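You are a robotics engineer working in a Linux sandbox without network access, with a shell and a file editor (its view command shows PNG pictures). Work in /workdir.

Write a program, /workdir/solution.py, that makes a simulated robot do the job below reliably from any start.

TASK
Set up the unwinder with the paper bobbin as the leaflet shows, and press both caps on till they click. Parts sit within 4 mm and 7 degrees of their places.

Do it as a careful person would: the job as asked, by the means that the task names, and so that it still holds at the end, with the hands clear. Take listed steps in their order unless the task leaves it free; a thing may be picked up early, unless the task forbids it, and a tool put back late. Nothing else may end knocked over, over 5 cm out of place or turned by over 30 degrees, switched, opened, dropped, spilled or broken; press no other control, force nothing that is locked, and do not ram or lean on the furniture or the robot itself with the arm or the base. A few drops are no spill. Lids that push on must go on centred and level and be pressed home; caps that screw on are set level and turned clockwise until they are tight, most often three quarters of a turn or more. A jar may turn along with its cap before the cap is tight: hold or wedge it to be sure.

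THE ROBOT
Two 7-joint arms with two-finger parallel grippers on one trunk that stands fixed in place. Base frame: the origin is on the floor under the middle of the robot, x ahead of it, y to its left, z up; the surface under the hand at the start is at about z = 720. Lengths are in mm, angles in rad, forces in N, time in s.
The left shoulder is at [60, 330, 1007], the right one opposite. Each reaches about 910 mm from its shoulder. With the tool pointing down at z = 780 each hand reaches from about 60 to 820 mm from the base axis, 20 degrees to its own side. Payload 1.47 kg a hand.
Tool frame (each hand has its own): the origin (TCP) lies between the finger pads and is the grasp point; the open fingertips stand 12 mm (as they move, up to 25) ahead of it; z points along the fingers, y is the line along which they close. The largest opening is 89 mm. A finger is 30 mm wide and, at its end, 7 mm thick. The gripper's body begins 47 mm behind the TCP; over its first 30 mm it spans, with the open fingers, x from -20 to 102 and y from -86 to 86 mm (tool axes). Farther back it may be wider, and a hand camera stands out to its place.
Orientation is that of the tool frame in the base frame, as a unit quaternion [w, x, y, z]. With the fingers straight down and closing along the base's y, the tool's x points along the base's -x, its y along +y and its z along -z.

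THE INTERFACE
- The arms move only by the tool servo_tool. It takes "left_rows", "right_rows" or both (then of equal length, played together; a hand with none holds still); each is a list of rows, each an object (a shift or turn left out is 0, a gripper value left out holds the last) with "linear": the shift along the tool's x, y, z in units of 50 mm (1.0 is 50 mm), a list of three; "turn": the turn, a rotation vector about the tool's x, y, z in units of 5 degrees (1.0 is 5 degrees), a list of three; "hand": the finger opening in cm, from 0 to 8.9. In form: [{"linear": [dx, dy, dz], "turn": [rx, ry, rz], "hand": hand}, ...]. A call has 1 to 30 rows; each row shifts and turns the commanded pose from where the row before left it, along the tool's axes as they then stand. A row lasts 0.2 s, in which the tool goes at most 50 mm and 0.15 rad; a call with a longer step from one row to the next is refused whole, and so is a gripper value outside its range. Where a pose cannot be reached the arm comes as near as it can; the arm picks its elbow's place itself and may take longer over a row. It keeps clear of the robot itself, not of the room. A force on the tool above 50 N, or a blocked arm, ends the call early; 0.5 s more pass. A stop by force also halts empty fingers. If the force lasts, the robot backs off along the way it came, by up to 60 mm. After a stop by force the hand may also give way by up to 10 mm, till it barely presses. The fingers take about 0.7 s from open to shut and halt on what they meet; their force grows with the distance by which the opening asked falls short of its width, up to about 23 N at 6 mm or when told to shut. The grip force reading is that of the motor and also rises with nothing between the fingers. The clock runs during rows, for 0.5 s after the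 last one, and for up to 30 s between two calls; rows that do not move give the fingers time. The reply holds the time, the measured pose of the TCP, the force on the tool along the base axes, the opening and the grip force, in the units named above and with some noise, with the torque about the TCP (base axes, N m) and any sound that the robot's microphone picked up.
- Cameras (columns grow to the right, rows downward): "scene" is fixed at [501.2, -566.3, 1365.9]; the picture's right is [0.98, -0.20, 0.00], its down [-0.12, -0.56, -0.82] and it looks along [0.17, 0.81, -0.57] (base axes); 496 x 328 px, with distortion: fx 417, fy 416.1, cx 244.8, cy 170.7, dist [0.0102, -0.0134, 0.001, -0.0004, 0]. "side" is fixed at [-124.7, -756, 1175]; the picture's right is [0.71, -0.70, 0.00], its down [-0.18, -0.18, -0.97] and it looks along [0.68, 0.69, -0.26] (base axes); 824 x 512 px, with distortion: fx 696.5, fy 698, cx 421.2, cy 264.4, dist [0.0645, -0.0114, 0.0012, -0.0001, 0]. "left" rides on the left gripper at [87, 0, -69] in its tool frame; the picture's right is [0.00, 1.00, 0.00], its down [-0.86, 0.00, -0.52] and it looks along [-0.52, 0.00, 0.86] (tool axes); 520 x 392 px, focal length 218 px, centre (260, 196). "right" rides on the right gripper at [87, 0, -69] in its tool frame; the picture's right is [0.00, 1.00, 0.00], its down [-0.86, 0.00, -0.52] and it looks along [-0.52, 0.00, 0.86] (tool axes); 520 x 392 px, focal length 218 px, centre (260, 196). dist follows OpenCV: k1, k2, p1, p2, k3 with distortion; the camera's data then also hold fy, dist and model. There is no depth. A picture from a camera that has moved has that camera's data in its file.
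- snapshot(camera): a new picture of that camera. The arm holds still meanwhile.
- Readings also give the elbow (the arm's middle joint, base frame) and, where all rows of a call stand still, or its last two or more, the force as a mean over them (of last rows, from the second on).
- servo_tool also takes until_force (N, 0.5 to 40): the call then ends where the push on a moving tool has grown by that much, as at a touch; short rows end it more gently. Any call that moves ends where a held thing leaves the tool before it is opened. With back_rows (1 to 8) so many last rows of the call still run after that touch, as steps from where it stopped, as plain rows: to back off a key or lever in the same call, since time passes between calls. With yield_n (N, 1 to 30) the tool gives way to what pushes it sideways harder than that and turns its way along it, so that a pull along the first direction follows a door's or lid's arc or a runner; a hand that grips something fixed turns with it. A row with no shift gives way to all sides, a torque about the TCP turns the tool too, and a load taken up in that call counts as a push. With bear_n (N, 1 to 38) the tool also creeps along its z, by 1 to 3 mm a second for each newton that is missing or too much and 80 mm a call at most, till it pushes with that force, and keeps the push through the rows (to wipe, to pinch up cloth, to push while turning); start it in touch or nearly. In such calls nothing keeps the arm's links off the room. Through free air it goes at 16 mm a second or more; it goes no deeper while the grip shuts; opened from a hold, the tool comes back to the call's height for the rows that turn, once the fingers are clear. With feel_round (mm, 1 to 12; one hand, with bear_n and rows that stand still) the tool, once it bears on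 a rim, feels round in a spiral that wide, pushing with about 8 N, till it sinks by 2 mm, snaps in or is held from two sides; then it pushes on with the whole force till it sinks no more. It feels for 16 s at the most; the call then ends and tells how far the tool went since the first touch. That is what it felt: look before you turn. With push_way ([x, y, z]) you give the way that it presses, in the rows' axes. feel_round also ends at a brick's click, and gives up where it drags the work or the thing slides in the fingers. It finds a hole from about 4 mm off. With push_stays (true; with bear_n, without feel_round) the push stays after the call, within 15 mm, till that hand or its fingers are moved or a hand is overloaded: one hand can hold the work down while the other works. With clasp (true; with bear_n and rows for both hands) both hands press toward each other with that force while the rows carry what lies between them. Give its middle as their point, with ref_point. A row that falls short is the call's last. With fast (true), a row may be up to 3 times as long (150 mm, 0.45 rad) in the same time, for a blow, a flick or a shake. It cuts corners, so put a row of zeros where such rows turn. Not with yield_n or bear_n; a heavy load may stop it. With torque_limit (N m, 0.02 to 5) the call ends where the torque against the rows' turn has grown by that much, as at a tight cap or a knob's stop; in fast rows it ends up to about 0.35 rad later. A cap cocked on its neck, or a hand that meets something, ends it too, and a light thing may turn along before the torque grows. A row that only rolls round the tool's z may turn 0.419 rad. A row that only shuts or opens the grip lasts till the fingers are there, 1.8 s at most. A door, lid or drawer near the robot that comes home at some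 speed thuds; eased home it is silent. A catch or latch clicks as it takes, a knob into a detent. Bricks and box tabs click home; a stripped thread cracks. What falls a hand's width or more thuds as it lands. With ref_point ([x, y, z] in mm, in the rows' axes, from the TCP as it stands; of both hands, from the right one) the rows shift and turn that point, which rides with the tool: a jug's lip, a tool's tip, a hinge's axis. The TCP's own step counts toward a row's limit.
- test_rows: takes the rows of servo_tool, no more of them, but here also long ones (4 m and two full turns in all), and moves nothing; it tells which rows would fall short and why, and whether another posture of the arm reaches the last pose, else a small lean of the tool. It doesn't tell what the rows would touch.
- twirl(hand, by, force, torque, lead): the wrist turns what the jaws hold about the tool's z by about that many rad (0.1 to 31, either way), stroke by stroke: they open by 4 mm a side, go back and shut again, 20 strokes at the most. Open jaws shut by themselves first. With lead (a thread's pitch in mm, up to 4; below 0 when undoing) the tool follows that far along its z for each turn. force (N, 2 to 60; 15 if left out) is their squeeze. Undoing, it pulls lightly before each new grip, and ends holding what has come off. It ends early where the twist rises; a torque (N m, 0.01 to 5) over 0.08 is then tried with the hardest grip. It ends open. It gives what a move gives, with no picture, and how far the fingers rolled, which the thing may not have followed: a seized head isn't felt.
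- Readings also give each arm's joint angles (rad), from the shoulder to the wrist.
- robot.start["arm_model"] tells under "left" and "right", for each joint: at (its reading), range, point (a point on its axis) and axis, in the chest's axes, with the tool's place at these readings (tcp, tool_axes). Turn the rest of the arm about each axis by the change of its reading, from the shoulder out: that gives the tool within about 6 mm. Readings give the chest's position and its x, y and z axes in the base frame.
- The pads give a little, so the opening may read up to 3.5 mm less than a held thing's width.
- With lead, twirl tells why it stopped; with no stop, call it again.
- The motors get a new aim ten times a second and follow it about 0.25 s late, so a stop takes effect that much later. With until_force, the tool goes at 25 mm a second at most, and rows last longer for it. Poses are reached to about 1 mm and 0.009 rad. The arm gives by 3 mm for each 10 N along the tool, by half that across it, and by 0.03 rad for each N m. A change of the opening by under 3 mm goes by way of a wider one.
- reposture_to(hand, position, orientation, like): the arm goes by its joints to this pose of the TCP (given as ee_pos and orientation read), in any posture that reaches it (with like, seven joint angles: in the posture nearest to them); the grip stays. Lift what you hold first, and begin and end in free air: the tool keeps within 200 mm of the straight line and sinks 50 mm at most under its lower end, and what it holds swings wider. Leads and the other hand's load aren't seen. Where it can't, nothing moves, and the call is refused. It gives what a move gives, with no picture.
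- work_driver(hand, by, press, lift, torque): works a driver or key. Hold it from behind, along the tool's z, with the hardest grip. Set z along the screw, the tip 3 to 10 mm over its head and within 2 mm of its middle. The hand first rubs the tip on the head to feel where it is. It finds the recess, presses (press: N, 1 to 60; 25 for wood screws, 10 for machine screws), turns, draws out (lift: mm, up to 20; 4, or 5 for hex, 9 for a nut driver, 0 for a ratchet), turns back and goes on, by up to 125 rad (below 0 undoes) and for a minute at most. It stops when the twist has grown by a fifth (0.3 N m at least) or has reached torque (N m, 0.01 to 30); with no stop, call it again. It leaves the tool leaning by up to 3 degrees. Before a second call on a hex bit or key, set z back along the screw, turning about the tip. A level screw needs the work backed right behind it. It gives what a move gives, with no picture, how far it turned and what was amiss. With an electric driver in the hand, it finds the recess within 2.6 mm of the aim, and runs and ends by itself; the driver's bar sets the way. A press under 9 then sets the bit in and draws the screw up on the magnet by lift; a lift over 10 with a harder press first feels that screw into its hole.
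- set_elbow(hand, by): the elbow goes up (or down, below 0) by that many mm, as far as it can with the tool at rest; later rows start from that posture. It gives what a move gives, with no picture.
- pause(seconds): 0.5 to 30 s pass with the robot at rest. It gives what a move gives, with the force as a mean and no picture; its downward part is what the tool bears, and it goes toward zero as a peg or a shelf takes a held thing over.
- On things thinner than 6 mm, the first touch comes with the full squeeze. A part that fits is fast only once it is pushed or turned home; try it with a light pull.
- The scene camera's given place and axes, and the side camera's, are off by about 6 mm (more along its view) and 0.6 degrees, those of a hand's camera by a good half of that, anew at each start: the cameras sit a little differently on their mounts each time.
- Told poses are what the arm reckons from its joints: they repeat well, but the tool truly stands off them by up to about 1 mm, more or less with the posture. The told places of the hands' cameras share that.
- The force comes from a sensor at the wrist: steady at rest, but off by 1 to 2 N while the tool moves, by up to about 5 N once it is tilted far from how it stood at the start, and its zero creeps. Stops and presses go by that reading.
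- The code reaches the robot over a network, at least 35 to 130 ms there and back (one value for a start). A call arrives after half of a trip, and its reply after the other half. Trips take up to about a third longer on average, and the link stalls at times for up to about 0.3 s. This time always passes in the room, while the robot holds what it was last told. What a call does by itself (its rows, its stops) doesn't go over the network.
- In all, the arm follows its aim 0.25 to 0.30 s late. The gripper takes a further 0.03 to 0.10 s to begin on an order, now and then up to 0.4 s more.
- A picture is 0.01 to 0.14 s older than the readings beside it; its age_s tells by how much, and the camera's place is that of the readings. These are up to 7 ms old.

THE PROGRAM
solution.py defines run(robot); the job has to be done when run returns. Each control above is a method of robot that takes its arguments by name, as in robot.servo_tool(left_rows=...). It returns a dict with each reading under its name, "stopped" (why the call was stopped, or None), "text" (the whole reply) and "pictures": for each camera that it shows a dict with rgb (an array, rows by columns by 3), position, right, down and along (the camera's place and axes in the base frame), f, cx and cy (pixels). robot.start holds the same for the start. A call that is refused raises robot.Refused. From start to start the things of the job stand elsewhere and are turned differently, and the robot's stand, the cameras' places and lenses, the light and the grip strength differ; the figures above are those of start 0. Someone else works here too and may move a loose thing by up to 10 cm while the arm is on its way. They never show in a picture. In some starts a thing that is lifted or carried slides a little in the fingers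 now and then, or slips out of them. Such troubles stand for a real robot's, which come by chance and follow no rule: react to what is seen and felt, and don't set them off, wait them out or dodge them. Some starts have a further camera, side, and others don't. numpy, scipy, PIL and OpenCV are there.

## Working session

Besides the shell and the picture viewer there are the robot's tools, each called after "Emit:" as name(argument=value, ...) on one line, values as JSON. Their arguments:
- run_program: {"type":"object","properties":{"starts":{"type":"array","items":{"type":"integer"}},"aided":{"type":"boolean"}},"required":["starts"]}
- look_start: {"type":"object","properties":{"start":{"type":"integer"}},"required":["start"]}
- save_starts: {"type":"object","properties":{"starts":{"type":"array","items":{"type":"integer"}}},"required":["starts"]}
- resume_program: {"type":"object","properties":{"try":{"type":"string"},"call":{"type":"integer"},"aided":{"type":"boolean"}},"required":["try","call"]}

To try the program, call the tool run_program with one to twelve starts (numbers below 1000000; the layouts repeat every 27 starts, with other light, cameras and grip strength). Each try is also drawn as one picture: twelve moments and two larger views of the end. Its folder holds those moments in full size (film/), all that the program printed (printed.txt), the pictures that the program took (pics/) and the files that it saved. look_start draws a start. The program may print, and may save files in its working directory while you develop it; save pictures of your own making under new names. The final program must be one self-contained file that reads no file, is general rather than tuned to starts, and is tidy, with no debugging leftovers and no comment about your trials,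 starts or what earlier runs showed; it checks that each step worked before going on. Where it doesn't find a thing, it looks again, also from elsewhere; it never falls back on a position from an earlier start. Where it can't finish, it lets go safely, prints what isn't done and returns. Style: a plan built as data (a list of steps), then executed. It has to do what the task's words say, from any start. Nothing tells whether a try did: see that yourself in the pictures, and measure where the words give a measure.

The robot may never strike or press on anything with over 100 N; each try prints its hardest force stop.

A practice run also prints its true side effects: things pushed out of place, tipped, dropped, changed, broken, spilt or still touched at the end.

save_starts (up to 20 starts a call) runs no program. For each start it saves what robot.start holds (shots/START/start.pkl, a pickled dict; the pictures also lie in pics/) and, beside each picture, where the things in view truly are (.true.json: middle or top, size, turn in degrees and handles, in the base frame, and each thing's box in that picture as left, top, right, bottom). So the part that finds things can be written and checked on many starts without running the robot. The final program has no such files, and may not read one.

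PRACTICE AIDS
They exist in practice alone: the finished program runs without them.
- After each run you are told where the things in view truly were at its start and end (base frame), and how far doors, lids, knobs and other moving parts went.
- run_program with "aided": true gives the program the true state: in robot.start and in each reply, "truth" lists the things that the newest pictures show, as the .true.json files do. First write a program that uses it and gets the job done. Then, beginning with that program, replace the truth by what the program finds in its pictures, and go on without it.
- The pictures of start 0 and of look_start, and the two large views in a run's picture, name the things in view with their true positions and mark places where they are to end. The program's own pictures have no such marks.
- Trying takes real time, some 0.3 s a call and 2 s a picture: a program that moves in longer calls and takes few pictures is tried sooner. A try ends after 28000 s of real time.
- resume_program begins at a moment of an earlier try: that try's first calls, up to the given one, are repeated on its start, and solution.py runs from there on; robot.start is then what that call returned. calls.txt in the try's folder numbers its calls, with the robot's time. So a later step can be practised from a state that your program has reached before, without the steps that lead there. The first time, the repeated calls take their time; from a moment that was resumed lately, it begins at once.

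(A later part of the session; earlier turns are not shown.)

Emit:
run_program(starts=[0,24,23,2,3,11,13,25], aided=true)

```text
start 0: the program ran to its end; ended at 521 s after 286 calls; force stops 1, the hardest at 50 N; side effects: none; picture: runs/015_start0/film.png
truly, at the start (base frame, mm): brake disc middle [686.0, 424.0, 752.0], turned 151.0 degrees; side flange middle [786.0, 409.0, 787.0], turned 151.0 degrees; wooden hub middle [584.0, -6.0, 746.0], turned -107.0 degrees; paper bobbin middle [712.0, 15.0, 777.0], turned -107.0 degrees; side flange middle [752.0, 347.0, 787.0], turned 151.0 degrees; guide roller middle [638.0, 451.0, 740.0], turned 151.0 degrees; axle cap middle [654.0, -75.0, 742.0], turned 93.0 degrees; pin cap middle [590.0, -87.0, 738.0], turned -36.0 degrees; bobbin cradle middle [665.0, -26.0, 730.0], turned -78.0 degrees
truly, at the end (base frame, mm): brake disc middle [705.0, 151.0, 825.0], turned 0.0 degrees; side flange middle [705.0, 88.0, 825.0], turned -180.0 degrees; wooden hub middle [705.0, 115.0, 824.0], turned 0.0 degrees; paper bobbin middle [705.0, 116.0, 823.0], turned 0.0 degrees; side flange middle [705.0, 142.0, 825.0], turned -1.0 degrees; guide roller middle [613.0, 115.0, 782.0], turned 0.0 degrees; axle cap middle [705.0, 72.0, 825.0], turned 0.0 degrees; pin cap middle [613.0, 75.0, 782.0], turned 0.0 degrees; orange packet middle [655.0, -450.0, 728.0], turned -6.0 degrees
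truly, parts that move: brown mailer left inner wall turns from 90 (shut) to 0 (open) degrees: 0 at the start, 0 to 0 on the way, 0 at the end; brown mailer left wall top turns from 90 (shut) to 0 (open) degrees: 0 at the start, 0 to 0 on the way, 0 at the end; brown mailer left outer wall turns from 90 (shut) to 0 (open) degrees: -0 at the start, -0 to -0 on the way, -0 at the end
side flange: it sticks on the shaft

start 24: the program ran to its end; ended at 1106 s after 653 calls; force stops 1, the hardest at 50 N; side effects: none; picture: runs/015_start24/film.png
truly, at the start (base frame, mm): brake disc middle [628.0, 253.0, 752.0], turned -167.0 degrees; side flange middle [713.0, 308.0, 787.0], turned -167.0 degrees; wooden hub middle [602.0, -137.0, 746.0], turned -100.0 degrees; paper bobbin middle [727.0, -100.0, 777.0], turned -100.0 degrees; side flange middle [729.0, 240.0, 787.0], turned -167.0 degrees; guide roller middle [575.0, 240.0, 740.0], turned -167.0 degrees; axle cap middle [680.0, -196.0, 742.0], turned 100.0 degrees; pin cap middle [618.0, -216.0, 738.0], turned -29.0 degrees; bobbin cradle middle [685.0, -146.0, 730.0], turned -72.0 degrees
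truly, at the end (base frame, mm): brake disc middle [705.0, 51.0, 824.0], turned 0.0 degrees; side flange middle [705.0, -12.0, 825.0], turned 0.0 degrees; wooden hub middle [705.0, 15.0, 825.0], turned 0.0 degrees; paper bobbin middle [705.0, 16.0, 823.0], turned -180.0 degrees; side flange middle [705.0, 42.0, 824.0], turned 0.0 degrees; guide roller middle [613.0, 15.0, 782.0], turned 0.0 degrees; axle cap middle [705.0, -28.0, 825.0], turned 0.0 degrees; pin cap middle [615.0, -177.0, 736.0], turned 53.0 degrees; flange rack middle [672.0, 263.0, 739.0], turned -77.0 degrees
side flange: it sticks on the shaft
pin cap: it is not between the fingers
pin cap: it does not go on to the shaft
pin cap: it slipped out of the fingers
pin cap: the left arm did not get where it was sent
pin cap: the left arm did not get where it was sent
pin cap: the left arm did not get where it was sent
pin cap: the left arm did not get where it was sent
pin cap: the left arm did not get where it was sent
pin cap: the left arm did not get where it was sent
pin cap: the left arm did not get where it was sent
pin cap: the left arm did not get where it was sent
pin cap: the left arm did not get where it was sent
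pin cap: the left arm did not get where it was sent
pin cap: the left arm did not get where it was sent
pin cap: the left arm did not get where it was sent
pin cap: the left arm did not get where it was sent
Stopped: the pin cap could not be put on. Not put on: pin cap.

start 23: the program ran to its end; ended at 915 s after 530 calls; force stops 0; side effects: none; picture: runs/015_start23/film.png
truly, at the start (base frame, mm): brake disc middle [661.0, 404.0, 752.0], turned -154.0 degrees; side flange middle [731.0, 477.0, 787.0], turned -154.0 degrees; wooden hub middle [586.0, -46.0, 746.0], turned -132.0 degrees; paper bobbin middle [711.0, -83.0, 777.0], turned -132.0 degrees; side flange middle [762.0, 414.0, 787.0], turned -154.0 degrees; guide roller middle [611.0, 380.0, 740.0], turned -154.0 degrees; axle cap middle [620.0, -138.0, 742.0], turned 67.0 degrees; pin cap middle [557.0, -121.0, 738.0], turned -61.0 degrees; bobbin cradle middle [651.0, -98.0, 730.0], turned -104.0 degrees; flange rack middle [701.0, 423.0, 739.0], turned -64.0 degrees
truly, at the end (base frame, mm): brake disc middle [705.0, 201.0, 825.0], turned -180.0 degrees; side flange middle [705.0, 138.0, 824.0], turned 0.0 degrees; wooden hub middle [705.0, 165.0, 824.0], turned 0.0 degrees; paper bobbin middle [705.0, 166.0, 823.0], turned 0.0 degrees; side flange middle [705.0, 192.0, 825.0], turned 180.0 degrees; guide roller middle [613.0, 165.0, 782.0], turned 0.0 degrees; axle cap middle [705.0, 122.0, 825.0], turned 0.0 degrees; pin cap middle [613.0, 125.0, 782.0], turned 0.0 degrees; orange packet middle [655.0, -400.0, 728.0], turned -6.0 degrees
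truly, parts that move: brown mailer left inner wall turns from 90 (shut) to 0 (open) degrees: 0 at the start, 0 to 0 on the way, 0 at the end; brown mailer left wall top turns from 90 (shut) to 0 (open) degrees: 0 at the start, 0 to 0 on the way, 0 at the end
wooden hub: it sticks on the shaft
wooden hub: it sticks on the shaft
wooden hub: it sticks on the shaft

start 2: the program ran to its end; ended at 791 s after 440 calls; force stops 1, the hardest at 50 N; side effects: none; picture: runs/015_start2/film.png
truly, at the start (base frame, mm): brake disc middle [693.0, 383.0, 752.0], turned 152.0 degrees; side flange middle [793.0, 369.0, 787.0], turned 152.0 degrees; wooden hub middle [661.0, -64.0, 746.0], turned -113.0 degrees; paper bobbin middle [791.0, -57.0, 777.0], turned -113.0 degrees; side flange middle [760.0, 307.0, 787.0], turned 152.0 degrees; guide roller middle [644.0, 408.0, 740.0], turned 152.0 degrees; axle cap middle [724.0, -139.0, 742.0], turned 87.0 degrees; pin cap middle [659.0, -144.0, 738.0], turned -42.0 degrees
truly, at the end (base frame, mm): brake disc middle [705.0, 101.0, 825.0], turned 180.0 degrees; side flange middle [705.0, 38.0, 825.0], turned 180.0 degrees; wooden hub middle [705.0, 65.0, 825.0], turned 0.0 degrees; paper bobbin middle [705.0, 66.0, 823.0], turned 0.0 degrees; side flange middle [705.0, 92.0, 825.0], turned 0.0 degrees; guide roller middle [613.0, 65.0, 782.0], turned 0.0 degrees; axle cap middle [705.0, 22.0, 825.0], turned 0.0 degrees; pin cap middle [613.0, 25.0, 782.0], turned 0.0 degrees
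brake disc: it is not between the fingers
wooden hub: it sticks on the shaft
side flange: it slipped out of the fingers
axle cap: it slipped out of the fingers

start 3: the program ran to its end; ended at 439 s after 243 calls; force stops 0; side effects: none; picture: runs/015_start3/film.png
truly, at the start (base frame, mm): brake disc middle [665.0, 323.0, 752.0], turned 173.0 degrees; side flange middle [763.0, 347.0, 787.0], turned 173.0 degrees; wooden hub middle [687.0, -227.0, 746.0], turned -112.0 degrees; paper bobbin middle [816.0, -219.0, 777.0], turned -112.0 degrees; side flange middle [755.0, 278.0, 787.0], turned 173.0 degrees; guide roller middle [610.0, 330.0, 740.0], turned 173.0 degrees; axle cap middle [750.0, -302.0, 742.0], turned 87.0 degrees; pin cap middle [685.0, -308.0, 738.0], turned -41.0 degrees
truly, at the end (base frame, mm): brake disc middle [705.0, 51.0, 824.0], turned -2.0 degrees; side flange middle [705.0, -27.0, 823.0], turned 125.0 degrees; wooden hub middle [705.0, 14.0, 825.0], turned 0.0 degrees; paper bobbin middle [705.0, 16.0, 824.0], turned -139.0 degrees; side flange middle [705.0, 42.0, 825.0], turned -144.0 degrees; guide roller middle [610.0, 330.0, 740.0], turned -102.0 degrees; axle cap middle [750.0, -302.0, 743.0], turned 140.0 degrees; pin cap middle [685.0, -308.0, 739.0], turned -73.0 degrees
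truly, parts that move: brown mailer left inner wall turns from 90 (shut) to 0 (open) degrees: 0 at the start, 0 to 0 on the way, 0 at the end; brown mailer left wall top turns from 90 (shut) to 0 (open) degrees: 0 at the start, 0 to 0 on the way, 0 at the end; brown mailer left outer wall turns from 90 (shut) to 0 (open) degrees: -0 at the start, -0 to -0 on the way, -0 at the end; brown mailer left front ear turns from 90 (shut) to 0 (open) degrees: -0 at the start, -0 to -0 on the way, -0 at the end; brown mailer left back ear turns from 90 (shut) to 0 (open) degrees: 0 at the start, 0 to 0 on the way, 0 at the end
side flange: it sticks on the shaft
Stopped: the side flange was not found. Not put on: side flange, axle cap, guide roller, pin cap.

start 11: the program ran to its end; ended at 563 s after 325 calls; force stops 1, the hardest at 50 N; side effects: none; picture: runs/015_start11/film.png
truly, at the start (base frame, mm): brake disc middle [684.0, 478.0, 752.0], turned 160.0 degrees; side flange middle [785.0, 478.0, 787.0], turned 160.0 degrees; wooden hub middle [617.0, -64.0, 746.0], turned -111.0 degrees; paper bobbin middle [747.0, -53.0, 777.0], turned -111.0 degrees; side flange middle [761.0, 412.0, 787.0], turned 160.0 degrees; guide roller middle [632.0, 496.0, 740.0], turned 160.0 degrees; axle cap middle [681.0, -137.0, 742.0], turned 88.0 degrees; pin cap middle [617.0, -144.0, 738.0], turned -40.0 degrees
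truly, at the end (base frame, mm): brake disc middle [705.0, 201.0, 825.0], turned 180.0 degrees; side flange middle [705.0, 138.0, 825.0], turned 180.0 degrees; wooden hub middle [705.0, 165.0, 824.0], turned 0.0 degrees; paper bobbin middle [705.0, 166.0, 823.0], turned 0.0 degrees; side flange middle [705.0, 192.0, 824.0], turned 0.0 degrees; guide roller middle [613.0, 165.0, 782.0], turned 0.0 degrees; axle cap middle [705.0, 122.0, 825.0], turned 0.0 degrees; pin cap middle [613.0, 125.0, 782.0], turned 0.0 degrees; orange packet middle [655.0, -400.0, 728.0], turned -6.0 degrees
truly, parts that move: brown mailer left inner wall turns from 90 (shut) to 0 (open) degrees: 0 at the start, 0 to 0 on the way, 0 at the end; brown mailer left wall top turns from 90 (shut) to 0 (open) degrees: 0 at the start, 0 to 0 on the way, 0 at the end; brown mailer left outer wall turns from 90 (shut) to 0 (open) degrees: -0 at the start, -0 to -0 on the way, -0 at the end; brown mailer left back ear turns from 90 (shut) to 0 (open) degrees: 0 at the start, 0 to 0 on the way, 0 at the end; brown mailer left front ear turns from 90 (shut) to 0 (open) degrees: -0 at the start, -0 to -0 on the way, -0 at the end
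wooden hub: it sticks on the shaft
side flange: it sticks on the shaft

start 13: the program ran to its end; ended at 738 s after 437 calls; force stops 1, the hardest at 50 N; side effects: none; picture: runs/015_start13/film.png
truly, at the start (base frame, mm): brake disc middle [657.0, 276.0, 752.0], turned -175.0 degrees; side flange middle [749.0, 319.0, 787.0], turned -175.0 degrees; wooden hub middle [646.0, -143.0, 746.0], turned -131.0 degrees; paper bobbin middle [772.0, -176.0, 777.0], turned -131.0 degrees; side flange middle [755.0, 250.0, 787.0], turned -175.0 degrees; guide roller middle [603.0, 271.0, 740.0], turned -175.0 degrees; axle cap middle [682.0, -234.0, 742.0], turned 69.0 degrees; pin cap middle [619.0, -219.0, 738.0], turned -59.0 degrees; bobbin cradle middle [712.0, -193.0, 730.0], turned -102.0 degrees
truly, at the end (base frame, mm): brake disc middle [705.0, 101.0, 824.0], turned 180.0 degrees; side flange middle [705.0, 38.0, 824.0], turned 180.0 degrees; wooden hub middle [705.0, 65.0, 824.0], turned 0.0 degrees; paper bobbin middle [705.0, 66.0, 823.0], turned 0.0 degrees; side flange middle [705.0, 92.0, 824.0], turned 180.0 degrees; guide roller middle [613.0, 65.0, 782.0], turned 0.0 degrees; axle cap middle [705.0, 22.0, 825.0], turned 0.0 degrees; pin cap middle [613.0, 25.0, 782.0], turned 0.0 degrees
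truly, parts that move: brown mailer left inner wall turns from 90 (shut) to 0 (open) degrees: 0 at the start, 0 to 0 on the way, 0 at the end
brake disc: it is not between the fingers
brake disc: it slipped out of the fingers
brake disc: the fingers met something on their way to it
side flange: it is not between the fingers
side flange: it sticks on the shaft
axle cap: it is no longer where it was seen

start 25: the program ran to its end; ended at 652 s after 374 calls; force stops 1, the hardest at 50 N; side effects: none; picture: runs/015_start25/film.png
truly, at the start (base frame, mm): brake disc middle [694.0, 485.0, 752.0], turned 149.0 degrees; side flange middle [794.0, 466.0, 787.0], turned 149.0 degrees; wooden hub middle [695.0, 49.0, 746.0], turned -137.0 degrees; paper bobbin middle [817.0, 3.0, 777.0], turned -137.0 degrees; side flange middle [758.0, 406.0, 787.0], turned 149.0 degrees; guide roller middle [647.0, 513.0, 740.0], turned 149.0 degrees; axle cap middle [722.0, -45.0, 742.0], turned 63.0 degrees; pin cap middle [660.0, -24.0, 738.0], turned -66.0 degrees; bobbin cradle middle [755.0, -8.0, 730.0], turned -108.0 degrees
truly, at the end (base frame, mm): brake disc middle [705.0, 201.0, 825.0], turned 180.0 degrees; side flange middle [705.0, 138.0, 825.0], turned 180.0 degrees; wooden hub middle [705.0, 165.0, 824.0], turned 0.0 degrees; paper bobbin middle [705.0, 166.0, 823.0], turned 180.0 degrees; side flange middle [705.0, 192.0, 825.0], turned 0.0 degrees; guide roller middle [613.0, 165.0, 782.0], turned 0.0 degrees; axle cap middle [705.0, 122.0, 825.0], turned 0.0 degrees; pin cap middle [613.0, 125.0, 782.0], turned 0.0 degrees; orange packet middle [655.0, -400.0, 728.0], turned -6.0 degrees
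truly, parts that move: brown mailer left inner wall turns from 90 (shut) to 0 (open) degrees: 0 at the start, 0 to 0 on the way, 0 at the end; brown mailer left wall top turns from 90 (shut) to 0 (open) degrees: 0 at the start, 0 to 0 on the way, 0 at the end
wooden hub: it sticks on the shaft
wooden hub: it sticks on the shaft
side flange: it sticks on the shaft
```

```bash
cd /workdir; for s in 0 3 11; do echo == $s; W=150 dev/lg 015_start$s | grep -B9 -A7 "sticks on" | grep -v "cand\|route" | tail -22; done; grep -h "passed its limit" runs/015*/log.txt | sed 's/ j \[[^]]*\]//' | cut -c1-130
```

```text
== 0
 325.9 gripped 9.2 9 [ 0.1  0.6 -0.4]
 329.5 in hand [-0.4 -0.2 -0.3] [ 0.4  0.  -0.1] 0.77 true [-0.5 -0.3 -1.4]
 340.2 in hand [-0.5 -0.2 -0.4] [ 0.2 -0.  -0.1] 0.89 true [-0.2 -0.7 -1.3]
 345.0 enter [0. 0. 0.] 5 8.14 [ 0.  -0.4 -1.2]
 346.4 slide side flange 6 -4.66 [-0.9 -4.1  0. ]
 347.7 slide side flange 9 -3.87 [ 0.6 -7.8 -1. ]
 348.9 slide side flange 12 -3.85 [  1.8 -11.7  -1.2]
 350.2 slide side flange 15 -3.86 [  4.2 -16.3  -2.8]
 350.2 TROUBLE it sticks on the shaft
 353.5    . l [676.9  77.2 887.8] F [ 2.2 -1.6 -4.1] w 8.8 stopped in row 3 (left hand): the force on the tool passed its limit at 50 N (the readings 
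 356.6 seated side flange [ -0.2 -12.7  -0.5] [-0.3 -0.  -1.4] 0.71
 369.8 push [-0.6  1.   0.5]
 372.0 seated side flange [-0.5 -0.9 -0.3] [-0.2  0.  -0. ] 0.94
 384.8 hover axle cap right [  0.    0.  -81.2] 25 [654.4 -72.7 742.8  11.6   0. ] [-0.5  0.7 -0. ] [0.  0.  2.9] 0.8 true [-0.9 -2.1  0.2]
 393.0 gripped 28.8 30.0 [ 0.1  0.5 -0.6]
== 3
 270.6 in hand [ 0.5 -0.   0.3] [ 0.2  0.  -0.2] 0.85 true [-0.8 -0.1 -0.9]
 281.3 in hand [ 0.2 -0.1 -0.1] [ 0.1  0.  -0.2] 0.9 true [-0.3 -0.5 -1. ]
 283.4 not arrived [-0.7  0.6  1.2] [ 0.3 -0.1  0.1]
 287.2 enter [0. 0. 0.] 5 8.15 [ 0.3  0.1 -1.3]
 288.6 slide side flange 6 -4.16 [-0.1 -3.9  0.2]
 289.9 slide side flange 9 -3.89 [ 0.5 -8.  -0.7]
 291.2 slide side flange 12 -3.92 [  4.1 -12.9  -2.7]
 292.4 slide side flange 15 -4.07 [  7.2 -18.2  -4.5]
 292.4 TROUBLE it sticks on the shaft
 296.2    . l [ 683.   -30.  1008.1] F [ 0.3  0.  -0.9] w 0.0 stopped in row 6 (left hand): the held thing left the tool; the commanded pose is now th
 298.8 not arrived [-0.4  0.9 -5. ] [-0.2  0.3 -0.1]
 300.1 seated side flange [  0.1 -14.8   0. ] [-0.5 -0.   1.5] 0.3
 303.6 seated side flange [ -0.  -11.3  -0. ] [ 4.8 -0.  -0. ] 0.12
 308.1 seated side flange [ -0.2 -18.1   0. ] [ 4.5  0.  -2. ] 0.28
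== 11
 185.6 TROUBLE it sticks on the shaft
 190.5 in hand [0.3 0.  4.3] [-0.4  0.  -0.2] 0.7 true [-0.2  0.5  3.6]
 195.4 down [1.4 1.  5.8] [-0.4 -0.4  0.5]
 201.5 seated wooden hub [0. 0. 0.] [0. 0. 0.] 0.0
 206.9 seated wooden hub [ 0.1 -5.2  0. ] [-0.1  0.   0.1] 0.0
 211.9 seated wooden hub [-0.  -6.8  0. ] [ 0. -0.  0.] 0.0
--
 368.3 gripped 9.2 9 [-0.2 -0.  -0.4]
 371.8 in hand [-0.4 -0.1 -0.7] [-0.   0.   0.2] 0.73 true [-0.5  0.3 -0.7]
 382.5 in hand [-0.5  0.1 -0.7] [0. 0. 0.] 0.9 true [-0.6 -0.1 -0.9]
 387.1 enter [0. 0. 0.] 5 7.44 [-0.1 -0.4 -1.2]
 388.5 slide side flange 6 -4.89 [-0.8 -5.4 -0.2]
 389.8 slide side flange 9 -4.4 [-0.3 -9.1 -0.3]
 391.0 slide side flange 12 -4.54 [  0.4 -13.6  -0.6]
 392.2 slide side flange 15 -4.52 [  3.  -17.9  -2.1]
 392.2 TROUBLE it sticks on the shaft
 395.6    . l [675.5 130.6 898.4] F [ 2.2 -1.9 -2.2] w 9.2 stopped in row 4 (left hand): the force on the tool passed its limit at 50 N (the readings 
 398.2 seated side flange [ -0.2 -12.5  -0.4] [-0.1 -0.  -4.9] 0.72
 411.0 push [-0.7  0.1  0.1]
 413.2 seated side flange [-0.7 -0.3  0.1] [-0.5 -0.  -0.1] 0.88
 425.2 hover axle cap right [ -0.   -0.  -77.8] 35 [ 682.1 -136.6  742.8    6.6    0. ] [-0.6  1.2 -0. ] [ 0.  -0.  -5.7] 0.57 true [-1.2 -0.3  0.2]
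 433.9 gripped 28.7 30.0 [ 0.3 -0.3 -0.7]
 353.5    . l [676.9  77.2 887.8] F [ 2.2 -1.6 -4.1] w 8.8 stopped in row 3 (left hand): the force on the tool passed its limit at
 395.6    . l [675.5 130.6 898.4] F [ 2.2 -1.9 -2.2] w 9.2 stopped in row 4 (left hand): the force on the tool passed its limit at
 518.5    . l [677.   25.7 890.3] F [ 3.7 -1.9 -4.8] w 9.2 stopped in row 3 (left hand): the force on the tool passed its limit at
 594.4    . r [ 725.2 -150.5  756.7] F [1.2 0.3 2.3] w 33.2 stopped in row 1 (right hand): the force on the tool passed its limit 
 357.1    . l [673.2 -23.1 890.1] F [ 1.3 -1.  -5.6] w 9.2 stopped in row 6 (left hand): the force on the tool passed its limit at
 491.4    . l [675.2 131.2 898.2] F [ 1.7 -1.1 -3.1] w 9.1 stopped in row 4 (left hand): the force on the tool passed its limit at
```

```bash
cd /workdir; for s in 23 2 11 25; do echo == $s; W=150 dev/lg 015_start$s | grep -A9 "hover wooden hub" | grep -v "cand\|route\|TROUB" | grep -v "hub 9\|hub 12"; done; ls runs/015_start0 | grep -v pkl; head -c 600 runs/015_start0/calls.txt
```

```text
== 23
 157.8 hover wooden hub right [  -0.    0. -103.] 45 [584.8 -47.4 745.7 -13.5  -0. ] [-2.7 -2.7 -0. ] [-0.   0.  -0.5] 0.31 true [0.9 1.6 0.3]
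 165.8 gripped 35.3 35.9 [ 0.1 -0.4 -0.4]
 169.3 in hand [0.5 0.  1.9] [-1.5 -0.   0.1] 0.73 true [2.3 1.7 0. ]
 173.6 in hand [0.4 0.  2.1] [-1.1 -0.  -0.2] 0.77 true [ 2.9  1.7 -0.3]
 178.0 enter [0. 0. 0.] 5 -0.76 [-1.2  1.2 -0.8]
 180.0 enter [0. 0. 0.] 9 6.45 [-3.  -0.5 -2.1]
 181.3 slide wooden hub 6 -59.7 [-1.4  0.5 -1.3]
--
 257.2 hover wooden hub right [-2.5  0.6 76.7] 45 [586.5 -42.8 745.7 166.3  -0. ] [-2.1 -0.6 -1.1] [-2.6  0.  -0.4] 0.39 true [-2.   1.8  0.3]
 265.9 gripped 35.3 35.9 [ 0.2  0.1 -0.5]
 269.4 in hand [-0.2 -0.   0.3] [-0.  -0.  -0.5] 0.78 true [-1.2  1.8 -0.3]
 277.3 in hand [-0.2  0.   2.5] [-0.3 -0.  -0.1] 0.78 true [3.4 1.1 2. ]
 281.5 enter [0. 0. 0.] 5 -3.2 [-0.3  0.  -0.8]
 283.6 enter [0. 0. 0.] 9 -3.35 [ 0.1 -1.  -0.9]
 286.1 not arrived [-1.5 -0.1  0.7] [-0.4  0.4  0.2]
 289.1 enter [0.  0.  2.5] 5 -3.21 [ 0.  -0.2 -0.9]
 291.1 enter [0.  0.  2.5] 9 -3.23 [ 0.1 -0.4 -0.6]
--
 396.1 hover wooden hub right [   8.6   -2.1 -103.7] 35 [585.7 -46.  745.  -13.1  -2.8] [-2.4 -3.4 -2. ] [-1.7 -0.   0.7] 0.26 true [2.3 0.5 1. ]
 404.4 gripped 35.3 35.9 [-0.1 -0.3 -0.6]
 407.9 in hand [ 0.4 -0.   2. ] [-0.6  0.   0.2] 0.79 true [2.6 0.8 1.1]
 412.2 in hand [ 0.3 -0.   2.2] [-0.2  0.  -0.2] 0.77 true [2.5 0.2 0.3]
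 417.8 enter [0. 0. 0.] 5 7.9 [-1.3  0.  -3.1]
 419.2 slide wooden hub 6 -58.25 [-1.6 -0.2 -2.1]
 424.0 slide wooden hub 15 -57.23 [-1.4 -0.6 -3. ]
--
 495.8 hover wooden hub right [-10.3   2.3  77.2] 35 [586.7 -42.7 745.7 166.2  -0. ] [-1.9 -1.5 -1.2] [-0.5  0.  -1. ] 0.44 true [-1.8  1.9  0.3]
 504.4 gripped 35.3 35.9 [-0.2  0.5 -0. ]
 507.9 in hand [-0.5 -0.   0. ] [-0.2  0.  -0.3] 0.79 true [-2.   1.4 -0. ]
 516.0 in hand [-0.6  0.   0.2] [-0.2 -0.  -0. ] 0.77 true [ 2.5 -1.5  0.8]
 520.9 enter [0. 0. 0.] 5 -0.8 [-0.1  0.2 -1.1]
 522.9 enter [0. 0. 0.] 9 -0.14 [-1.   0.5 -1.2]
 527.6 enter [0.  0.  2.5] 5 -0.74 [ 0.  -0.4 -1. ]
 529.7 enter [0.  0.  2.5] 9 -0.74 [-0.6 -0.4 -1. ]
 534.3 enter [2.2 0.  1.3] 5 -0.56 [ 0.   0.  -1.1]
== 2
 239.3 hover wooden hub right [  0.   0. -84.] 25 [661.9 -65.1 745.7   6.   -0. ] [-0.4 -1.5 -0. ] [-0.  -0.   0.1] 0.4 true [-0.8  1.2  0.3]
 247.6 gripped 35.3 35.9 [-0.2 -0.3 -0.8]
 251.3 in hand [ 0.1 -0.   0.5] [-2.6 -0.   0. ] 0.75 true [ 0.4  1.4 -1.2]
 254.9 in hand [0.2 0.  0.4] [-1.8 -0.  -0.2] 0.79 true [ 0.4  1.9 -0.3]
 260.1 enter [0. 0. 0.] 5 8.77 [0.7 0.2 0.2]
 261.6 slide wooden hub 6 -56.63 [0.1 0.2 0.5]
 266.5 slide wooden hub 15 -56.45 [-0.4 -0.3  0.1]
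--
 341.1 hover wooden hub right [-0.  -0.  95.6] 25 [662.8 -63.5 745.7   4.7   0. ] [-0.1  0.5  0.2] [-0.   0.  -0.9] 0.36 true [-0.2  0.5  0.3]
 349.6 gripped 35.3 35.9 [-0.1 -0.3 -1. ]
 353.2 in hand [ 0.5  0.  -0.1] [-3.  -0.   0.2] 0.74 true [ 0.2 -0.3 -0.6]
 362.2 in hand [ 0.5 -0.  -0.2] [-1.5  0.   0.1] 0.79 true [ 0.6  1.1 -1.1]
 367.7 enter [0. 0. 0.] 5 8.68 [0.6 0.1 0. ]
 369.3 slide wooden hub 6 -55.46 [ 0.5 -0.2  0.3]
 381.7 seated wooden hub [-0.4 -0.9 -0. ] [ 0.2  0.  -0.3] 0.82
== 11
 158.7 hover wooden hub right [ -0.   -0.  -83.1] 45 [617.6 -64.  745.7   7.1  -0. ] [-0.3 -0.2 -0. ] [-0.  -0.   0.2] 0.44 true [-0.6  0.   0.3]
 166.9 gripped 35.2 35.9 [-0.2 -0.4 -1.7]
 170.3 in hand [0.3 0.  0.4] [-2.4  0.  -0.1] 0.8 true [-0.1  0.8 -0.7]
 174.5 in hand [0.4 0.  0.5] [-2.2 -0.  -0.1] 0.79 true [-0.3  0.3 -0.3]
 179.5 enter [0. 0. 0.] 5 7.29 [-0.1 -0.3 -0.4]
 181.0 slide wooden hub 6 -55.41 [ 0.  -0.5  0.1]
 185.6 slide wooden hub 15 -54.75 [ 0.2 -1.1 -0.8]
--
 254.4 hover wooden hub right [-0.  -0.  95.9] 45 [ 618.4  -62.9  745.7 -174.3   -0. ] [-0.  -0.1 -0. ] [-0.   0.  -0.2] 0.48 true [0.4 0.1 0.3]
 262.6 gripped 35.2 35.9 [ 0.3  0.3 -1.6]
 266.1 in hand [-0. -0. -0.] [-3.   0.   0.1] 0.78 true [ 1.  -0.8 -0.6]
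 274.9 in hand [0. 0. 0.] [-2.5  0.   0.1] 0.8 true [-0.5 -0.1 -0.6]
 280.0 enter [0. 0. 0.] 5 8.59 [-0.2 -0.3 -0.3]
 281.5 slide wooden hub 6 -55.05 [-0.7 -0.6 -0.3]
 289.9 slide wooden hub 15 0.15 [ -8.6 -10.4   1.9]
== 25
 154.5 hover wooden hub right [  14.3   -4.5 -107.5] 25 [695.6  46.6 745.7 -17.7  -0. ] [ 0.9 -3.5 -0. ] [-0.   0.  -0.3] 0.42 true [-1.3  2.1  0.3]
 162.3 gripped 35.3 35.9 [0.6 0.  0.1]
 165.7 in hand [-0.3  0.   0.6] [ 0.4 -0.   0.3] 0.66 true [-1.4  2.1 -0. ]
 169.5 in hand [-0.3  0.   0.7] [ 0.4 -0.  -0.1] 0.83 true [-0.   2.6  0.5]
 174.5 enter [0. 0. 0.] 5 7.91 [ 0.  -0.1 -0.2]
 180.2 slide wooden hub 6 -2.56 [-0.3 -0.5  0. ]
 184.4 slide wooden hub 15 -2.47 [-0.3 -1.2  0.2]
--
 257.2 hover wooden hub right [   7.   -10.7 -107.6] 35 [696.2  47.9 745.7 -17.6  -0. ] [ 0.7 -2.3  0.1] [0.1 0.  0.8] 0.44 true [-0.8  1.9  0.4]
 265.4 gripped 35.7 35.9 [-0.2  0.2 -0.3]
 268.8 in hand [0.2 0.  0.8] [ 0.5 -0.  -0.1] 0.79 true [-1.1  2.5  1.2]
 272.6 in hand [0.2 0.  0.9] [-0.   0.  -0.5] 0.78 true [0.5 2.6 0.5]
 277.5 enter [0. 0. 0.] 5 7.88 [ 0.2  0.3 -0.2]
 281.4 slide wooden hub 6 -21.07 [ 0.9  2.3 -5.5]
 287.3 slide wooden hub 15 -2.46 [-2.7 -2.6 -2.2]
--
 360.7 hover wooden hub right [  23.7   -7.8 -108.2] 25 [696.4  49.  745.7 -17.4  -0. ] [ 0.6 -1.8  0.1] [0.  0.  0.9] 0.43 true [-1.   1.8  0.3]
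 368.7 gripped 35.3 35.9 [ 0.1  0.6 -0. ]
 372.1 in hand [-0.3  0.   0. ] [ 2.1  0.  -0.5] 0.74 true [-1.   1.1  0.1]
 375.9 in hand [-0.4  0.   0.1] [ 1.7 -0.  -0.8] 0.77 true [-0.6  1.6 -0.3]
 381.1 enter [0. 0. 0.] 5 7.59 [ 0.4  0.2 -0.1]
 387.1 slide wooden hub 6 -1.71 [ 0.7 -1.8 -1.4]
 391.7 seated wooden hub [ 0.2 -2.2 -0.2] [-1.4 -0.  -0.9] 0.81
 399.1 hover paper bobbin right [-14.  -42.8 -18.2] 35 [816.8   0.7 777.8 -18.3   0. ] [ 1.6 -2.5 -0.1] [-0.1  0.  -0.1] 0.6 true [-0.1  1.3  0.3]
 407.5 gripped 44.1 44 [ 0.3 -0.2 -0. ]
calls.txt
film
film.png
log.txt
pics
printed.txt
solution.py
1 3.6 s reposture_to
2 4.9 s servo_tool
3 8.3 s reposture_to
4 9.6 s servo_tool
5 9.7 s snapshot
6 11.4 s reposture_to
7 12.9 s servo_tool
8 13.0 s snapshot
9 15.1 s servo_tool
10 15.2 s snapshot
11 17.6 s servo_tool
12 17.7 s snapshot
13 20.0 s servo_tool
14 20.1 s snapshot
15 22.4 s servo_tool
16 24.6 s reposture_to
17 25.8 s servo_tool
18 28.9 s reposture_to
19 31.1 s servo_tool
20 31.2 s snapshot
21 33.3 s servo_tool
22 33.4 s snapshot
23 36.1 s servo_tool
24 36.2 s snapshot
25 38.5 s servo_tool
26 38.6 s snapshot
27 40.9 s servo_tool
28 43.1 s reposture_to
29 44.4 s servo_tool
30 44.5 s s
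```

```bash
cd /workdir; grep -h "slide" runs/012*/log.txt | cut -c8- | awk '{k=$2" "$3" "$4; n[k]++} END{for(k in n) print k,n[k]}' | sort; grep -h "slide wooden" runs/012*/log.txt | head -24; grep -n "def seen_in_hand" -A22 src_012/c_vision.py
```

```text
brake disc 6 10
brake disc 9 1
guide roller 12 1
guide roller 15 1
guide roller 6 8
guide roller 9 3
paper bobbin 6 9
side flange 6 19
wooden hub 12 1
wooden hub 6 10
wooden hub 9 2
 220.7 slide wooden hub 6 0.42 [ 3.1  0.1 -5.9]
 180.7 slide wooden hub 6 -32.63 [ 2.6  3.4 -1.1]
 182.0 slide wooden hub 9 -31.45 [ 0.9  1.6 -0.6]
 185.8 slide wooden hub 12 -0.48 [-0.5 -0.7  0. ]
 184.9 slide wooden hub 6 0.17 [-0.1 -2.1 -0.6]
 179.5 slide wooden hub 6 0.79 [-0.5 -2.9 -4.2]
 444.1 slide wooden hub 6 -1.61 [-0.3 -0.5 -1.2]
 181.4 slide wooden hub 6 -55.85 [-0.5 -0.4 -0.6]
 187.1 slide wooden hub 9 -0.29 [-1.9 -1.8 -4.8]
 182.4 slide wooden hub 6 -1.33 [-0.7 -1.5 -1.1]
 192.2 slide wooden hub 6 -0.5 [-1.2 -0.9 -2.4]
 227.4 slide wooden hub 6 -0.19 [-0.6 -1.2 -0.7]
 182.8 slide wooden hub 6 -0.08 [-1.5 -1.6 -2.7]
```

```bash
cd /workdir; grep -h " stand " runs/015*/log.txt; dev/lg 015_start11 174 186 | cut -c1-150; dev/lg 015_start23 174 186 | cut -c1-150;  dev/lg 015_start11 385 393 | cut -c1-150; grep -n "def slide" -A14 src_012/f_job.py
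```

```text
  20.0 stand left [705.3 156.7 720.3   0.1] [ 0.2 -1.4  3.5] 0.93
  38.5 stand right [705.3 157.4 721.    0. ] [-0.3 -4.9 -5.5] 0.93
  19.8 stand left [705.3 206.1 720.3  -0.1] [ 0.5 -0.8 -1.3] 0.94
  36.2 stand right [706.4 205.9 720.7  -0.1] [ 0.6 -3.4 -0.2] 0.9
  22.4 stand left [705.8 106.8 720.4  -0.1] [-0.3  1.6  3.8] 0.91
  40.4 stand right [705.2 105.8 720.8  -0.1] [-3.6  3.6 -0.7] 0.94
  22.6 stand left [705.4 106.4 720.4   0.2] [-0.5  0.7 -3.1] 0.94
  40.3 stand right [705.6 106.  720.5  -0. ] [-1.9 -2.8  5.6] 0.94
  20.3 stand left [705.7 206.7 720.   -0.1] [-2.2  2.7 -4.1] 0.94
  37.1 stand right [705.4 207.8 720.9   0. ] [-0.5 -0.6 -6. ] 0.62
  20.1 stand left [704.7  55.8 720.1   0.1] [-2.4 -1.7 -2.2] 0.91
  36.5 stand right [705.2  55.2 719.7  -0.1] [ 1.5 -2.6 -8.1] 0.92
  19.8 stand left [705.1 206.5 720.2   0. ] [-3.8  1.   3.8] 0.93
  35.8 stand right [705.6 205.8 720.4   0.1] [-1.  -0.2  5.6] 0.85
  20.6 stand left [705.5  56.5 721.4  -0. ] [1.3 0.6 0.5] 0.94
  38.7 stand right [704.8  56.1 720.3   0. ] [-1.  -3.4 -6.4] 0.94
 174.5    . r [698.1  90.7 833.7] F [ 0.  -0.2 -0.4] w 35.2  
 174.5    view 25
 174.5 in hand [0.4 0.  0.5] [-2.2 -0.  -0.1] 0.79 true [-0.3  0.3 -0.3]
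 176.9    . r [697.9  92.8 833.5] F [-0.1 -0.1 -0.4] w 35.2  
 179.5    . r [698.  104.9 834.1] F [-0.1 -0.3 -0.4] w 35.2  
 179.5 enter [0. 0. 0.] 5 7.29 [-0.1 -0.3 -0.4]
 181.0    . r [698.  109.  833.8] F [ 0.  -0.5  0.1] w 35.2 FELT e row's line, as far along as the tool got 
 181.0 slide wooden hub 6 -55.41 [ 0.  -0.5  0.1]
 182.2    . r [697.9 109.2 833.9] F [-0.5 -0.6 -0.3] w 35.2 FELT e row's line, as far along as the tool got 
 182.2 slide wooden hub 9 -55.23 [-0.5 -0.6 -0.3]
 183.7    . r [698.  109.8 833.7] F [-0.5 -0.2 -0.1] w 35.2 FELT e row's line, as far along as the tool got 
 183.7 slide wooden hub 12 -54.72 [-0.5 -0.2 -0.1]
 185.6    . r [699.  109.8 832.6] F [ 0.2 -1.1 -0.8] w 35.2 FELT e row's line, as far along as the tool got 
 185.6 slide wooden hub 15 -54.75 [ 0.2 -1.1 -0.8]
 185.6 TROUBLE it sticks on the shaft
 176.1    . r [697.8  94.1 834.2] F [-0.2  0.9 -0.6] w 35.3  
 178.0    . r [696.6  98.2 832.8] F [-1.2  1.2 -0.8] w 35.3 FELT e row's line, as far along as the tool got 
 178.0 enter [0. 0. 0.] 5 -0.76 [-1.2  1.2 -0.8]
 180.0    . r [696.6 105.4 832.9] F [-3.  -0.5 -2.1] w 35.3  
 180.0 enter [0. 0. 0.] 9 6.45 [-3.  -0.5 -2.1]
 181.3    . r [696.5 106.1 832.7] F [-1.4  0.5 -1.3] w 35.3 FELT e row's line, as far along as the tool got 
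 181.3 slide wooden hub 6 -59.7 [-1.4  0.5 -1.3]
 182.6    . r [696.6 106.2 832.7] F [-3.3 -0.8 -1.9] w 35.3 FELT e row's line, as far along as the tool got 
 182.6 slide wooden hub 9 -59.62 [-3.3 -0.8 -1.9]
 184.2    . r [696.6 106.3 832.7] F [-1.5 -0.5 -2.1] w 35.3 FELT e row's line, as far along as the tool got 
 184.2 slide wooden hub 12 -59.52 [-1.5 -0.5 -2.1]
 185.9    . r [697.1 106.7 832.4] F [-1.8 -0.4 -1.9] w 35.3 FELT e row's line, as far along as the tool got 
 185.9 slide wooden hub 15 -59.13 [-1.8 -0.4 -1.9]
 185.9 TROUBLE it sticks on the shaft
 387.1    . l [677.9 124.4 883.1] F [-0.1 -0.4 -1.2] w 8.8  
 387.1 enter [0. 0. 0.] 5 7.44 [-0.1 -0.4 -1.2]
 388.5    . l [676.5 127.3 884.7] F [-0.8 -5.4 -0.2] w 8.8  
 388.5 slide side flange 6 -4.89 [-0.8 -5.4 -0.2]
 389.8    . l [676.  128.1 885.2] F [-0.3 -9.1 -0.3] w 8.8  
 389.8 slide side flange 9 -4.4 [-0.3 -9.1 -0.3]
 391.0    . l [676.  128.3 885.2] F [  0.4 -13.6  -0.6] w 8.8  
 391.0 slide side flange 12 -4.54 [  0.4 -13.6  -0.6]
 392.2    . l [675.8 128.5 885.2] F [  3.  -17.9  -2.1] w 8.8  
 392.2 slide side flange 15 -4.52 [  3.  -17.9  -2.1]
 392.2 TROUBLE it sticks on the shaft
228:    def slide(self, step, way):
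229-        """Slides the part up to its seat, or as near to it as the fingers may go."""
230-        arm, goal = way.arm, step.seat - step.short
231-        for force in (6, 9, 12, 15):
232-            self.push(arm, goal - self.face(step, arm) + (0 if step.short else 6), force, 2.5)
233-            note('slide', step.part.name, force, self.face(step, arm) - goal, arm.force)  #dbg
234-            if self.face(step, arm) > goal - 2:
235-                return
236-        raise Trouble("it sticks on the shaft")
237-
238-    def snap_on(self, step, way):
239-        """Presses a cap till it clicks."""
240-        arm = way.arm
241-        for force in (8, 14, 20, 28):
242-            if not arm.clicked:
```

```bash
cd /workdir; for s in 0 3 11 25 23 2; do echo == $s; grep -B3 -A1 "slide side flange 6" runs/015_start$s/log.txt | grep -v "^--" | sed 's/ j \[.*//' | cut -c1-90 | awk '/enter/{next} {print}' | sed -n '1,12p' | grep -v "^$" | awk 'NR%4!=0' ; done 2>/dev/null | head -70
```

```text
== 0
 136.3    . l [683.7  75.4 875.7] F [-0.2  0.  -0.7] w 8.8
 143.2    . l [682.5 143.3 875.6] F [-0.1 -0.8 -0.6] w 8.8
 143.2 slide side flange 6 -0.41 [-0.1 -0.8 -0.6]
 345.0    . l [678.3  74.9 883.5] F [ 0.  -0.4 -1.2] w 8.8
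 346.4    . l [677.2  77.2 884.5] F [-0.9 -4.1  0. ] w 8.8
 346.4 slide side flange 6 -4.66 [-0.9 -4.1  0. ]
== 3
 138.8    . l [682.8 -25.2 874.4] F [ 0.4  0.1 -0.7] w 8.9
 145.5    . l [683.1  43.  874.2] F [-0.3 -1.1 -1.8] w 8.9
 145.5 slide side flange 6 -0.31 [-0.3 -1.1 -1.8]
 287.2    . l [678.6 -25.3 884.3] F [ 0.3  0.1 -1.3] w 8.9
 288.6    . l [677.5 -22.4 885. ] F [-0.1 -3.9  0.2] w 8.9
 288.6 slide side flange 6 -4.16 [-0.1 -3.9  0.2]
== 11
 140.0    . l [681.9 192.7 873.6] F [ 0.2 -4.8 -1.1] w 8.8
 140.8    . l [681.9 192.8 873.7] F [ 0.1 -4.8 -1. ] w 8.8
 140.8 slide side flange 6 -0.28 [ 0.1 -4.8 -1. ]
 387.1    . l [677.9 124.4 883.1] F [-0.1 -0.4 -1.2] w 8.8
 388.5    . l [676.5 127.3 884.7] F [-0.8 -5.4 -0.2] w 8.8
 388.5 slide side flange 6 -4.89 [-0.8 -5.4 -0.2]
== 25
 130.6    . l [682.1 124.9 873.2] F [ 0.4 -0.5 -1.3] w 8.7
 137.4    . l [681.6 192.6 873.4] F [ 0.5 -1.9 -1.5] w 8.7
 137.4 slide side flange 6 -0.64 [ 0.5 -1.9 -1.5]
 482.9    . l [677.5 125.7 883.6] F [ 0.5 -0.9 -1.5] w 8.7
 484.3    . l [676.9 127.  885. ] F [ 0.2 -6.1  0.1] w 8.7
 484.3 slide side flange 6 -5.4 [ 0.2 -6.1  0.1]
== 23
 133.7    . l [682.3 125.6 872.9] F [-1.2  0.2 -1.4] w 8.9
 140.6    . l [682.5 193.  873.3] F [-1.  -1.2 -0.8] w 8.9
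 140.6 slide side flange 6 -0.92 [-1.  -1.2 -0.8]
 666.8    . l [677.4 124.7 883.8] F [-1.7  0.2 -0.6] w 8.9
 668.4    . l [677.2 131.8 884. ] F [-0.5 -1.9  0.9] w 8.9
 668.4 slide side flange 6 -0.61 [-0.5 -1.9  0.9]
 671.7    . l [672.2 131.4 893.7] F [-1.7 -0.1 -0.2] w 12.5
 672.8    . l [672.2 131.4 894.2] F [-1.7  0.3 -0.1] w 8.9
 674.8    . l [671.7 140.1 894.5] F [-1.4 -5.3 -0.2] w 8.9
== 2
 214.4    . l [683.2  25.3 873.9] F [ 0.2 -0.8  0.4] w 8.7
 221.4    . l [682.2  92.3 873.9] F [ 0.2 -2.3  0.5] w 8.7
 221.4 slide side flange 6 -0.54 [ 0.2 -2.3  0.5]
 558.9    . l [681.2  25.3 886.2] F [ 0.1 -1.   0.1] w 8.7
 560.4    . l [680.6  32.2 885.5] F [-0.7 -0.7 -0.6] w 8.7
 560.4 slide side flange 6 0.16 [-0.7 -0.7 -0.6]
 563.7    . l [673.4  31.7 895.3] F [ 0.  -0.9  0.7] w 12.4
 564.9    . l [673.4  31.6 895.2] F [-0.1 -1.1  0.8] w 9.3
 567.0    . l [672.8  40.3 895.6] F [ 0.2 -2.5  0.8] w 9.3
```

```bash
cd /workdir; cat dev/show.py; grep -n "view" runs/015_start11/log.txt | awk '$2>375 && $2<415'
```

```text
import sys,pickle,numpy as np
from PIL import Image
# show.py out scale cols files...
out,sc,cols=sys.argv[1],float(sys.argv[2]),int(sys.argv[3])
ims=[]
for f in sys.argv[4:]:
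    rot=f.endswith('@'); f=f.rstrip('@')
    if f.endswith('.pkl'):
        d=pickle.load(open(f,'rb')); p=list(d['pictures'].values())[0] if 'pictures' in d else d
        im=Image.fromarray(p['rgb'])
    else: im=Image.open(f).convert('RGB')
    if rot: im=im.rotate(180)
    ims.append(im.resize((int(im.width*sc),int(im.height*sc)),Image.BICUBIC))
w=max(i.width for i in ims);h=max(i.height for i in ims)
W=Image.new('RGB',(w*cols,h*((len(ims)+cols-1)//cols)))
for i,im in enumerate(ims): W.paste(im,(i%cols*w,i//cols*h))
W.save(out)
297: 382.5    view 49
316: 398.2    view 50
325: 413.2    view 51
```

```bash
cd /workdir; W=175 dev/lg 015_start24 | sed -n '/hover pin cap/,$p' | grep -v "route\|enter \[[-0-9. ]*\] 5" | awk '!/enter/ || ++n<4' | head -60; W=175 dev/lg 015_start3 | sed -n '/sticks/,$p' | head -20
```

```text
 476.7 hover pin cap right [ -0.   -0.  -71.2] 25 [ 617.8 -215.5  738.3   17.6    0. ] [ 1.4  1.  -0. ] [ 0.  -0.  -1.2] 0.74 true [ 0.1 -0.5 -0.3]
 484.9 gripped 0.0 21.0 [ 0.3 -0.  -0.2]
 484.9 TROUBLE it is not between the fingers
 487.7 seated pin cap [0. 0. 0.] [0. 0. 0.] 0.0
 494.2 seated pin cap [0.2 0.3 0. ] [ 0.1  0.  -0.2] 0.0
 500.5 seated pin cap [-0.  -0.1 -0. ] [-0.  0.  0.] 0.0
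 505.8   cand pin cap (([ 601.1, -161.5,  734.5,   44.7,    0. ]), 0.81)
 530.8 examine pin cap 4 [ 602.  -162.3  738.2 -134.7   -0. ] 0.78 true [-0.9  0.5  0.8] 90 [-0.0, -0.01, 0.02, 0.03]
 544.3 hover pin cap right [  0.    0.  135.3] 25 [ 603.3 -162.2  738.3   43.3   -0. ] [1.2 0.1 0.1] [ 0. -0. -2.] 0.65 true [ 0.  -0.3  0.7]
 552.1 gripped 20.7 21.0 [0.5 0.1 0.2]
 555.5 in hand [-0.   0.   0.9] [-0. -0. -0.] 0.7 true [ 0.1 -0.8  1.2]
 567.9 in hand [-0.1  0.   1.2] [-0.  0.  0.] 0.77 true [-0.1  0.8  1.1]
 574.0 enter [0. 0. 0.] 9 -0.06 [-2.4 -8.8  0.3]
 576.5 not arrived [-0.7  0.6  0.8] [0.1 0.4 0.3]
 582.0 enter [0.  0.  2.5] 9 -0.41 [-1.5 -0.9 -1. ]
 588.5 enter [2.2 0.  1.3] 9 -0.14 [-2.6 -8.3 -0.1]
 683.2 TROUBLE it does not go on to the shaft
 693.7 in hand [-0.1  0.   0.9] [-0. -0. -0.] 0.64 true [-0.4 -0.7  1.2]
 698.9 down [ 0.2 -0.3 -0.1] [0.  0.2 0.2]
 704.9 seated pin cap [0.2 0.3 0.1] [ 0.2  0.  -0.3] 0.0
 712.8 seated pin cap [ 0.1 -1.4  0. ] [ 0.   0.  -0.1] 0.0
 719.1 seated pin cap [-0.  -1.9 -0. ] [-0.  0. -0.] 0.0
 724.3   cand pin cap (([ 604. , -158.8,  736.8,   46.3,   22.8]), 0.78)
 749.1 examine pin cap 4 [ 604.8 -159.4  738.3 -131.6    0. ] 0.76 true [-0.4 -0.1 -0.3] 90 [-0.0, -0.01, 0.02, -0.01]
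 762.8 hover pin cap right [ -0.   -0.  138.4] 25 [ 605.5 -158.8  738.3   46.7   -0. ] [0.7 0.6 0. ] [ 0.  -0.  -1.7] 0.61 true [ 0.5 -0.2 -0.3]
 770.7 gripped 20.4 21.0 [ 0.1 -0.3 -0.6]
 774.1 in hand [ 0.3 -0.  -0. ] [-0. -0. -0.] 0.68 true [-0.5 -0.2  0.5]
 777.5    . r [ 599.9 -131.6  829.2] F [-0.6  0.4 -0.5] w 0.0 stopped in row 10 (right hand): the held thing left the tool; the commanded pose is now the measured one 
 777.5 TROUBLE it slipped out of the fingers
 780.3 seated pin cap [-0.  -0.3 -0. ] [-0.2  0.   0.4] 0.0
 787.3 seated pin cap [-0.  -1.8  0. ] [-0.1  0.   0. ] 0.0
 793.6 seated pin cap [0. 0. 0.] [ 0.  0. -0.] 0.0
 798.8   cand pin cap (([ 612.6, -176.4,  734.2, -158.9,   78.8]), 0.81)
 824.1 examine pin cap 4 [ 614.1 -177.3  735.7  -76.    90. ] 0.71 true [-1.   0.3  0. ] 180 [0.2, 0.11, 0.13, 0.11]
 834.1 spots -300 39 8
 838.1 refused it found no way there; nothing moved
 842.0 not arrived [-5.3 10.   2.1] [0.7 0.8 0.1]
 842.8 not arrived [-4.2  9.7  1.9] [0.8 0.8 0.2]
 844.1 not arrived [-17.2  23.1 129.4] [ 0.5  0.6 -0.1]
 844.9 not arrived [-17.2  23.1 129.5] [ 0.5  0.6 -0.1]
 844.9 TROUBLE the left arm did not get where it was sent
 845.7 not arrived [ 20.9   8.8 -30. ] [0. 0. 0.]
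 846.5 not arrived [ 20.9   8.8 -29.8] [0. 0. 0.]
 855.0 spots -300 39 8
 858.9 refused it found no way there; nothing moved
 862.8 not arrived [-3.3 10.7  1.6] [0.5 0.7 0.2]
 863.5 not arrived [-3.3 10.8  2. ] [0.5 0.6 0.1]
 864.9 not arrived [-16.1  24.4 129.7] [0.5 0.6 0.1]
 865.7 not arrived [-16.1  24.4 129.7] [0.5 0.6 0.1]
 865.7 TROUBLE the left arm did not get where it was sent
 866.5 not arrived [ 22.4   8.7 -31.9] [0. 0. 0.]
 867.3 not arrived [ 22.4   8.7 -31.9] [0. 0. 0.]
 877.3 spots -300 39 8
 881.2 refused it found no way there; nothing moved
 885.2 not arrived [-3.2 10.2  0.5] [0.2 0.5 0.2]
 886.0 not arrived [-3.4 10.2  1.4] [0.3 0.4 0.3]
 887.3 not arrived [-16.1  23.8 129.2] [0.3 0.4 0.3]
 888.1 not arrived [-16.1  23.8 129.2] [0.3 0.4 0.3]
 888.1 TROUBLE the left arm did not get where it was sent
 888.9 not arrived [ 22.5   9.1 -30.6] [0. 0. 0.]
 292.4 TROUBLE it sticks on the shaft
 294.2 route 138.37 176.95
 296.2    . l [ 683.   -30.  1008.1] F [ 0.3  0.  -0.9] w 0.0 stopped in row 6 (left hand): the held thing left the tool; the commanded pose is now the measured one 
 298.8 not arrived [-0.4  0.9 -5. ] [-0.2  0.3 -0.1]
 300.1 seated side flange [  0.1 -14.8   0. ] [-0.5 -0.   1.5] 0.3
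 303.6 seated side flange [ -0.  -11.3  -0. ] [ 4.8 -0.  -0. ] 0.12
 308.1 seated side flange [ -0.2 -18.1   0. ] [ 4.5  0.  -2. ] 0.28
 313.1   cand side flange (([762.2, 277.4, 783.9,  -6.5,   0. ]), 0.09) (([713.3, 273.9, 783.9,   3. ,   0. ]), 0.06) (([774.5, 306. , 746.2, -43.8,  67.3]), 0.05)
 319.1   cand side flange (([701.9, -50.3, 780.9, 149.7,  28.2]), 0.25) (([706.5,  50. , 783.9,  -0. ,   0. ]), 0.0)
 326.4   cand side flange (([652.2, -59.3, 783.9, -87. ,   0. ]), 0.21) (([758.9, -62.6, 780.2, -90. ,  25. ]), 0.0)
 359.5 examine side flange 4 [696.  -37.6 800.  -31.4  23.2] 0.07 true [ 2.1 21.7 15.8] 107 
 371.7   cand side flange (([ 714.4,  289.8,  779.3, -179.9,   23.3]), 0.12) (([ 765.9,  302.4,  747.3, -179.8,   67.3]), 0.12) (([754.4, 338.9, 783.9,  41.6,  -0. ]), 0.07)
 381.2   cand side flange (([729.3,  10.2, 766. ,  11.7,  46.9]), 0.32) (([666.9,  -3.1, 780.8, -14.4,  24.1]), 0.25)
 408.3 examine side flange 4 [703.6 -32.7 798.6 -11.6  16.2] 0.1 true [ 0.1 12.5 21.8] 107 
 420.4   cand side flange (([722.9,  48. , 749.7,  23.5,  72.7]), 0.09) (([658.1,  79.3, 783.9, -99.1,  -0. ]), 0.09) (([771.6, 232.4, 748.7,  -0. ,  70. ]), 0.0)
 435.6   cand side flange
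 435.6 GIVE UP the side flange was not found
```

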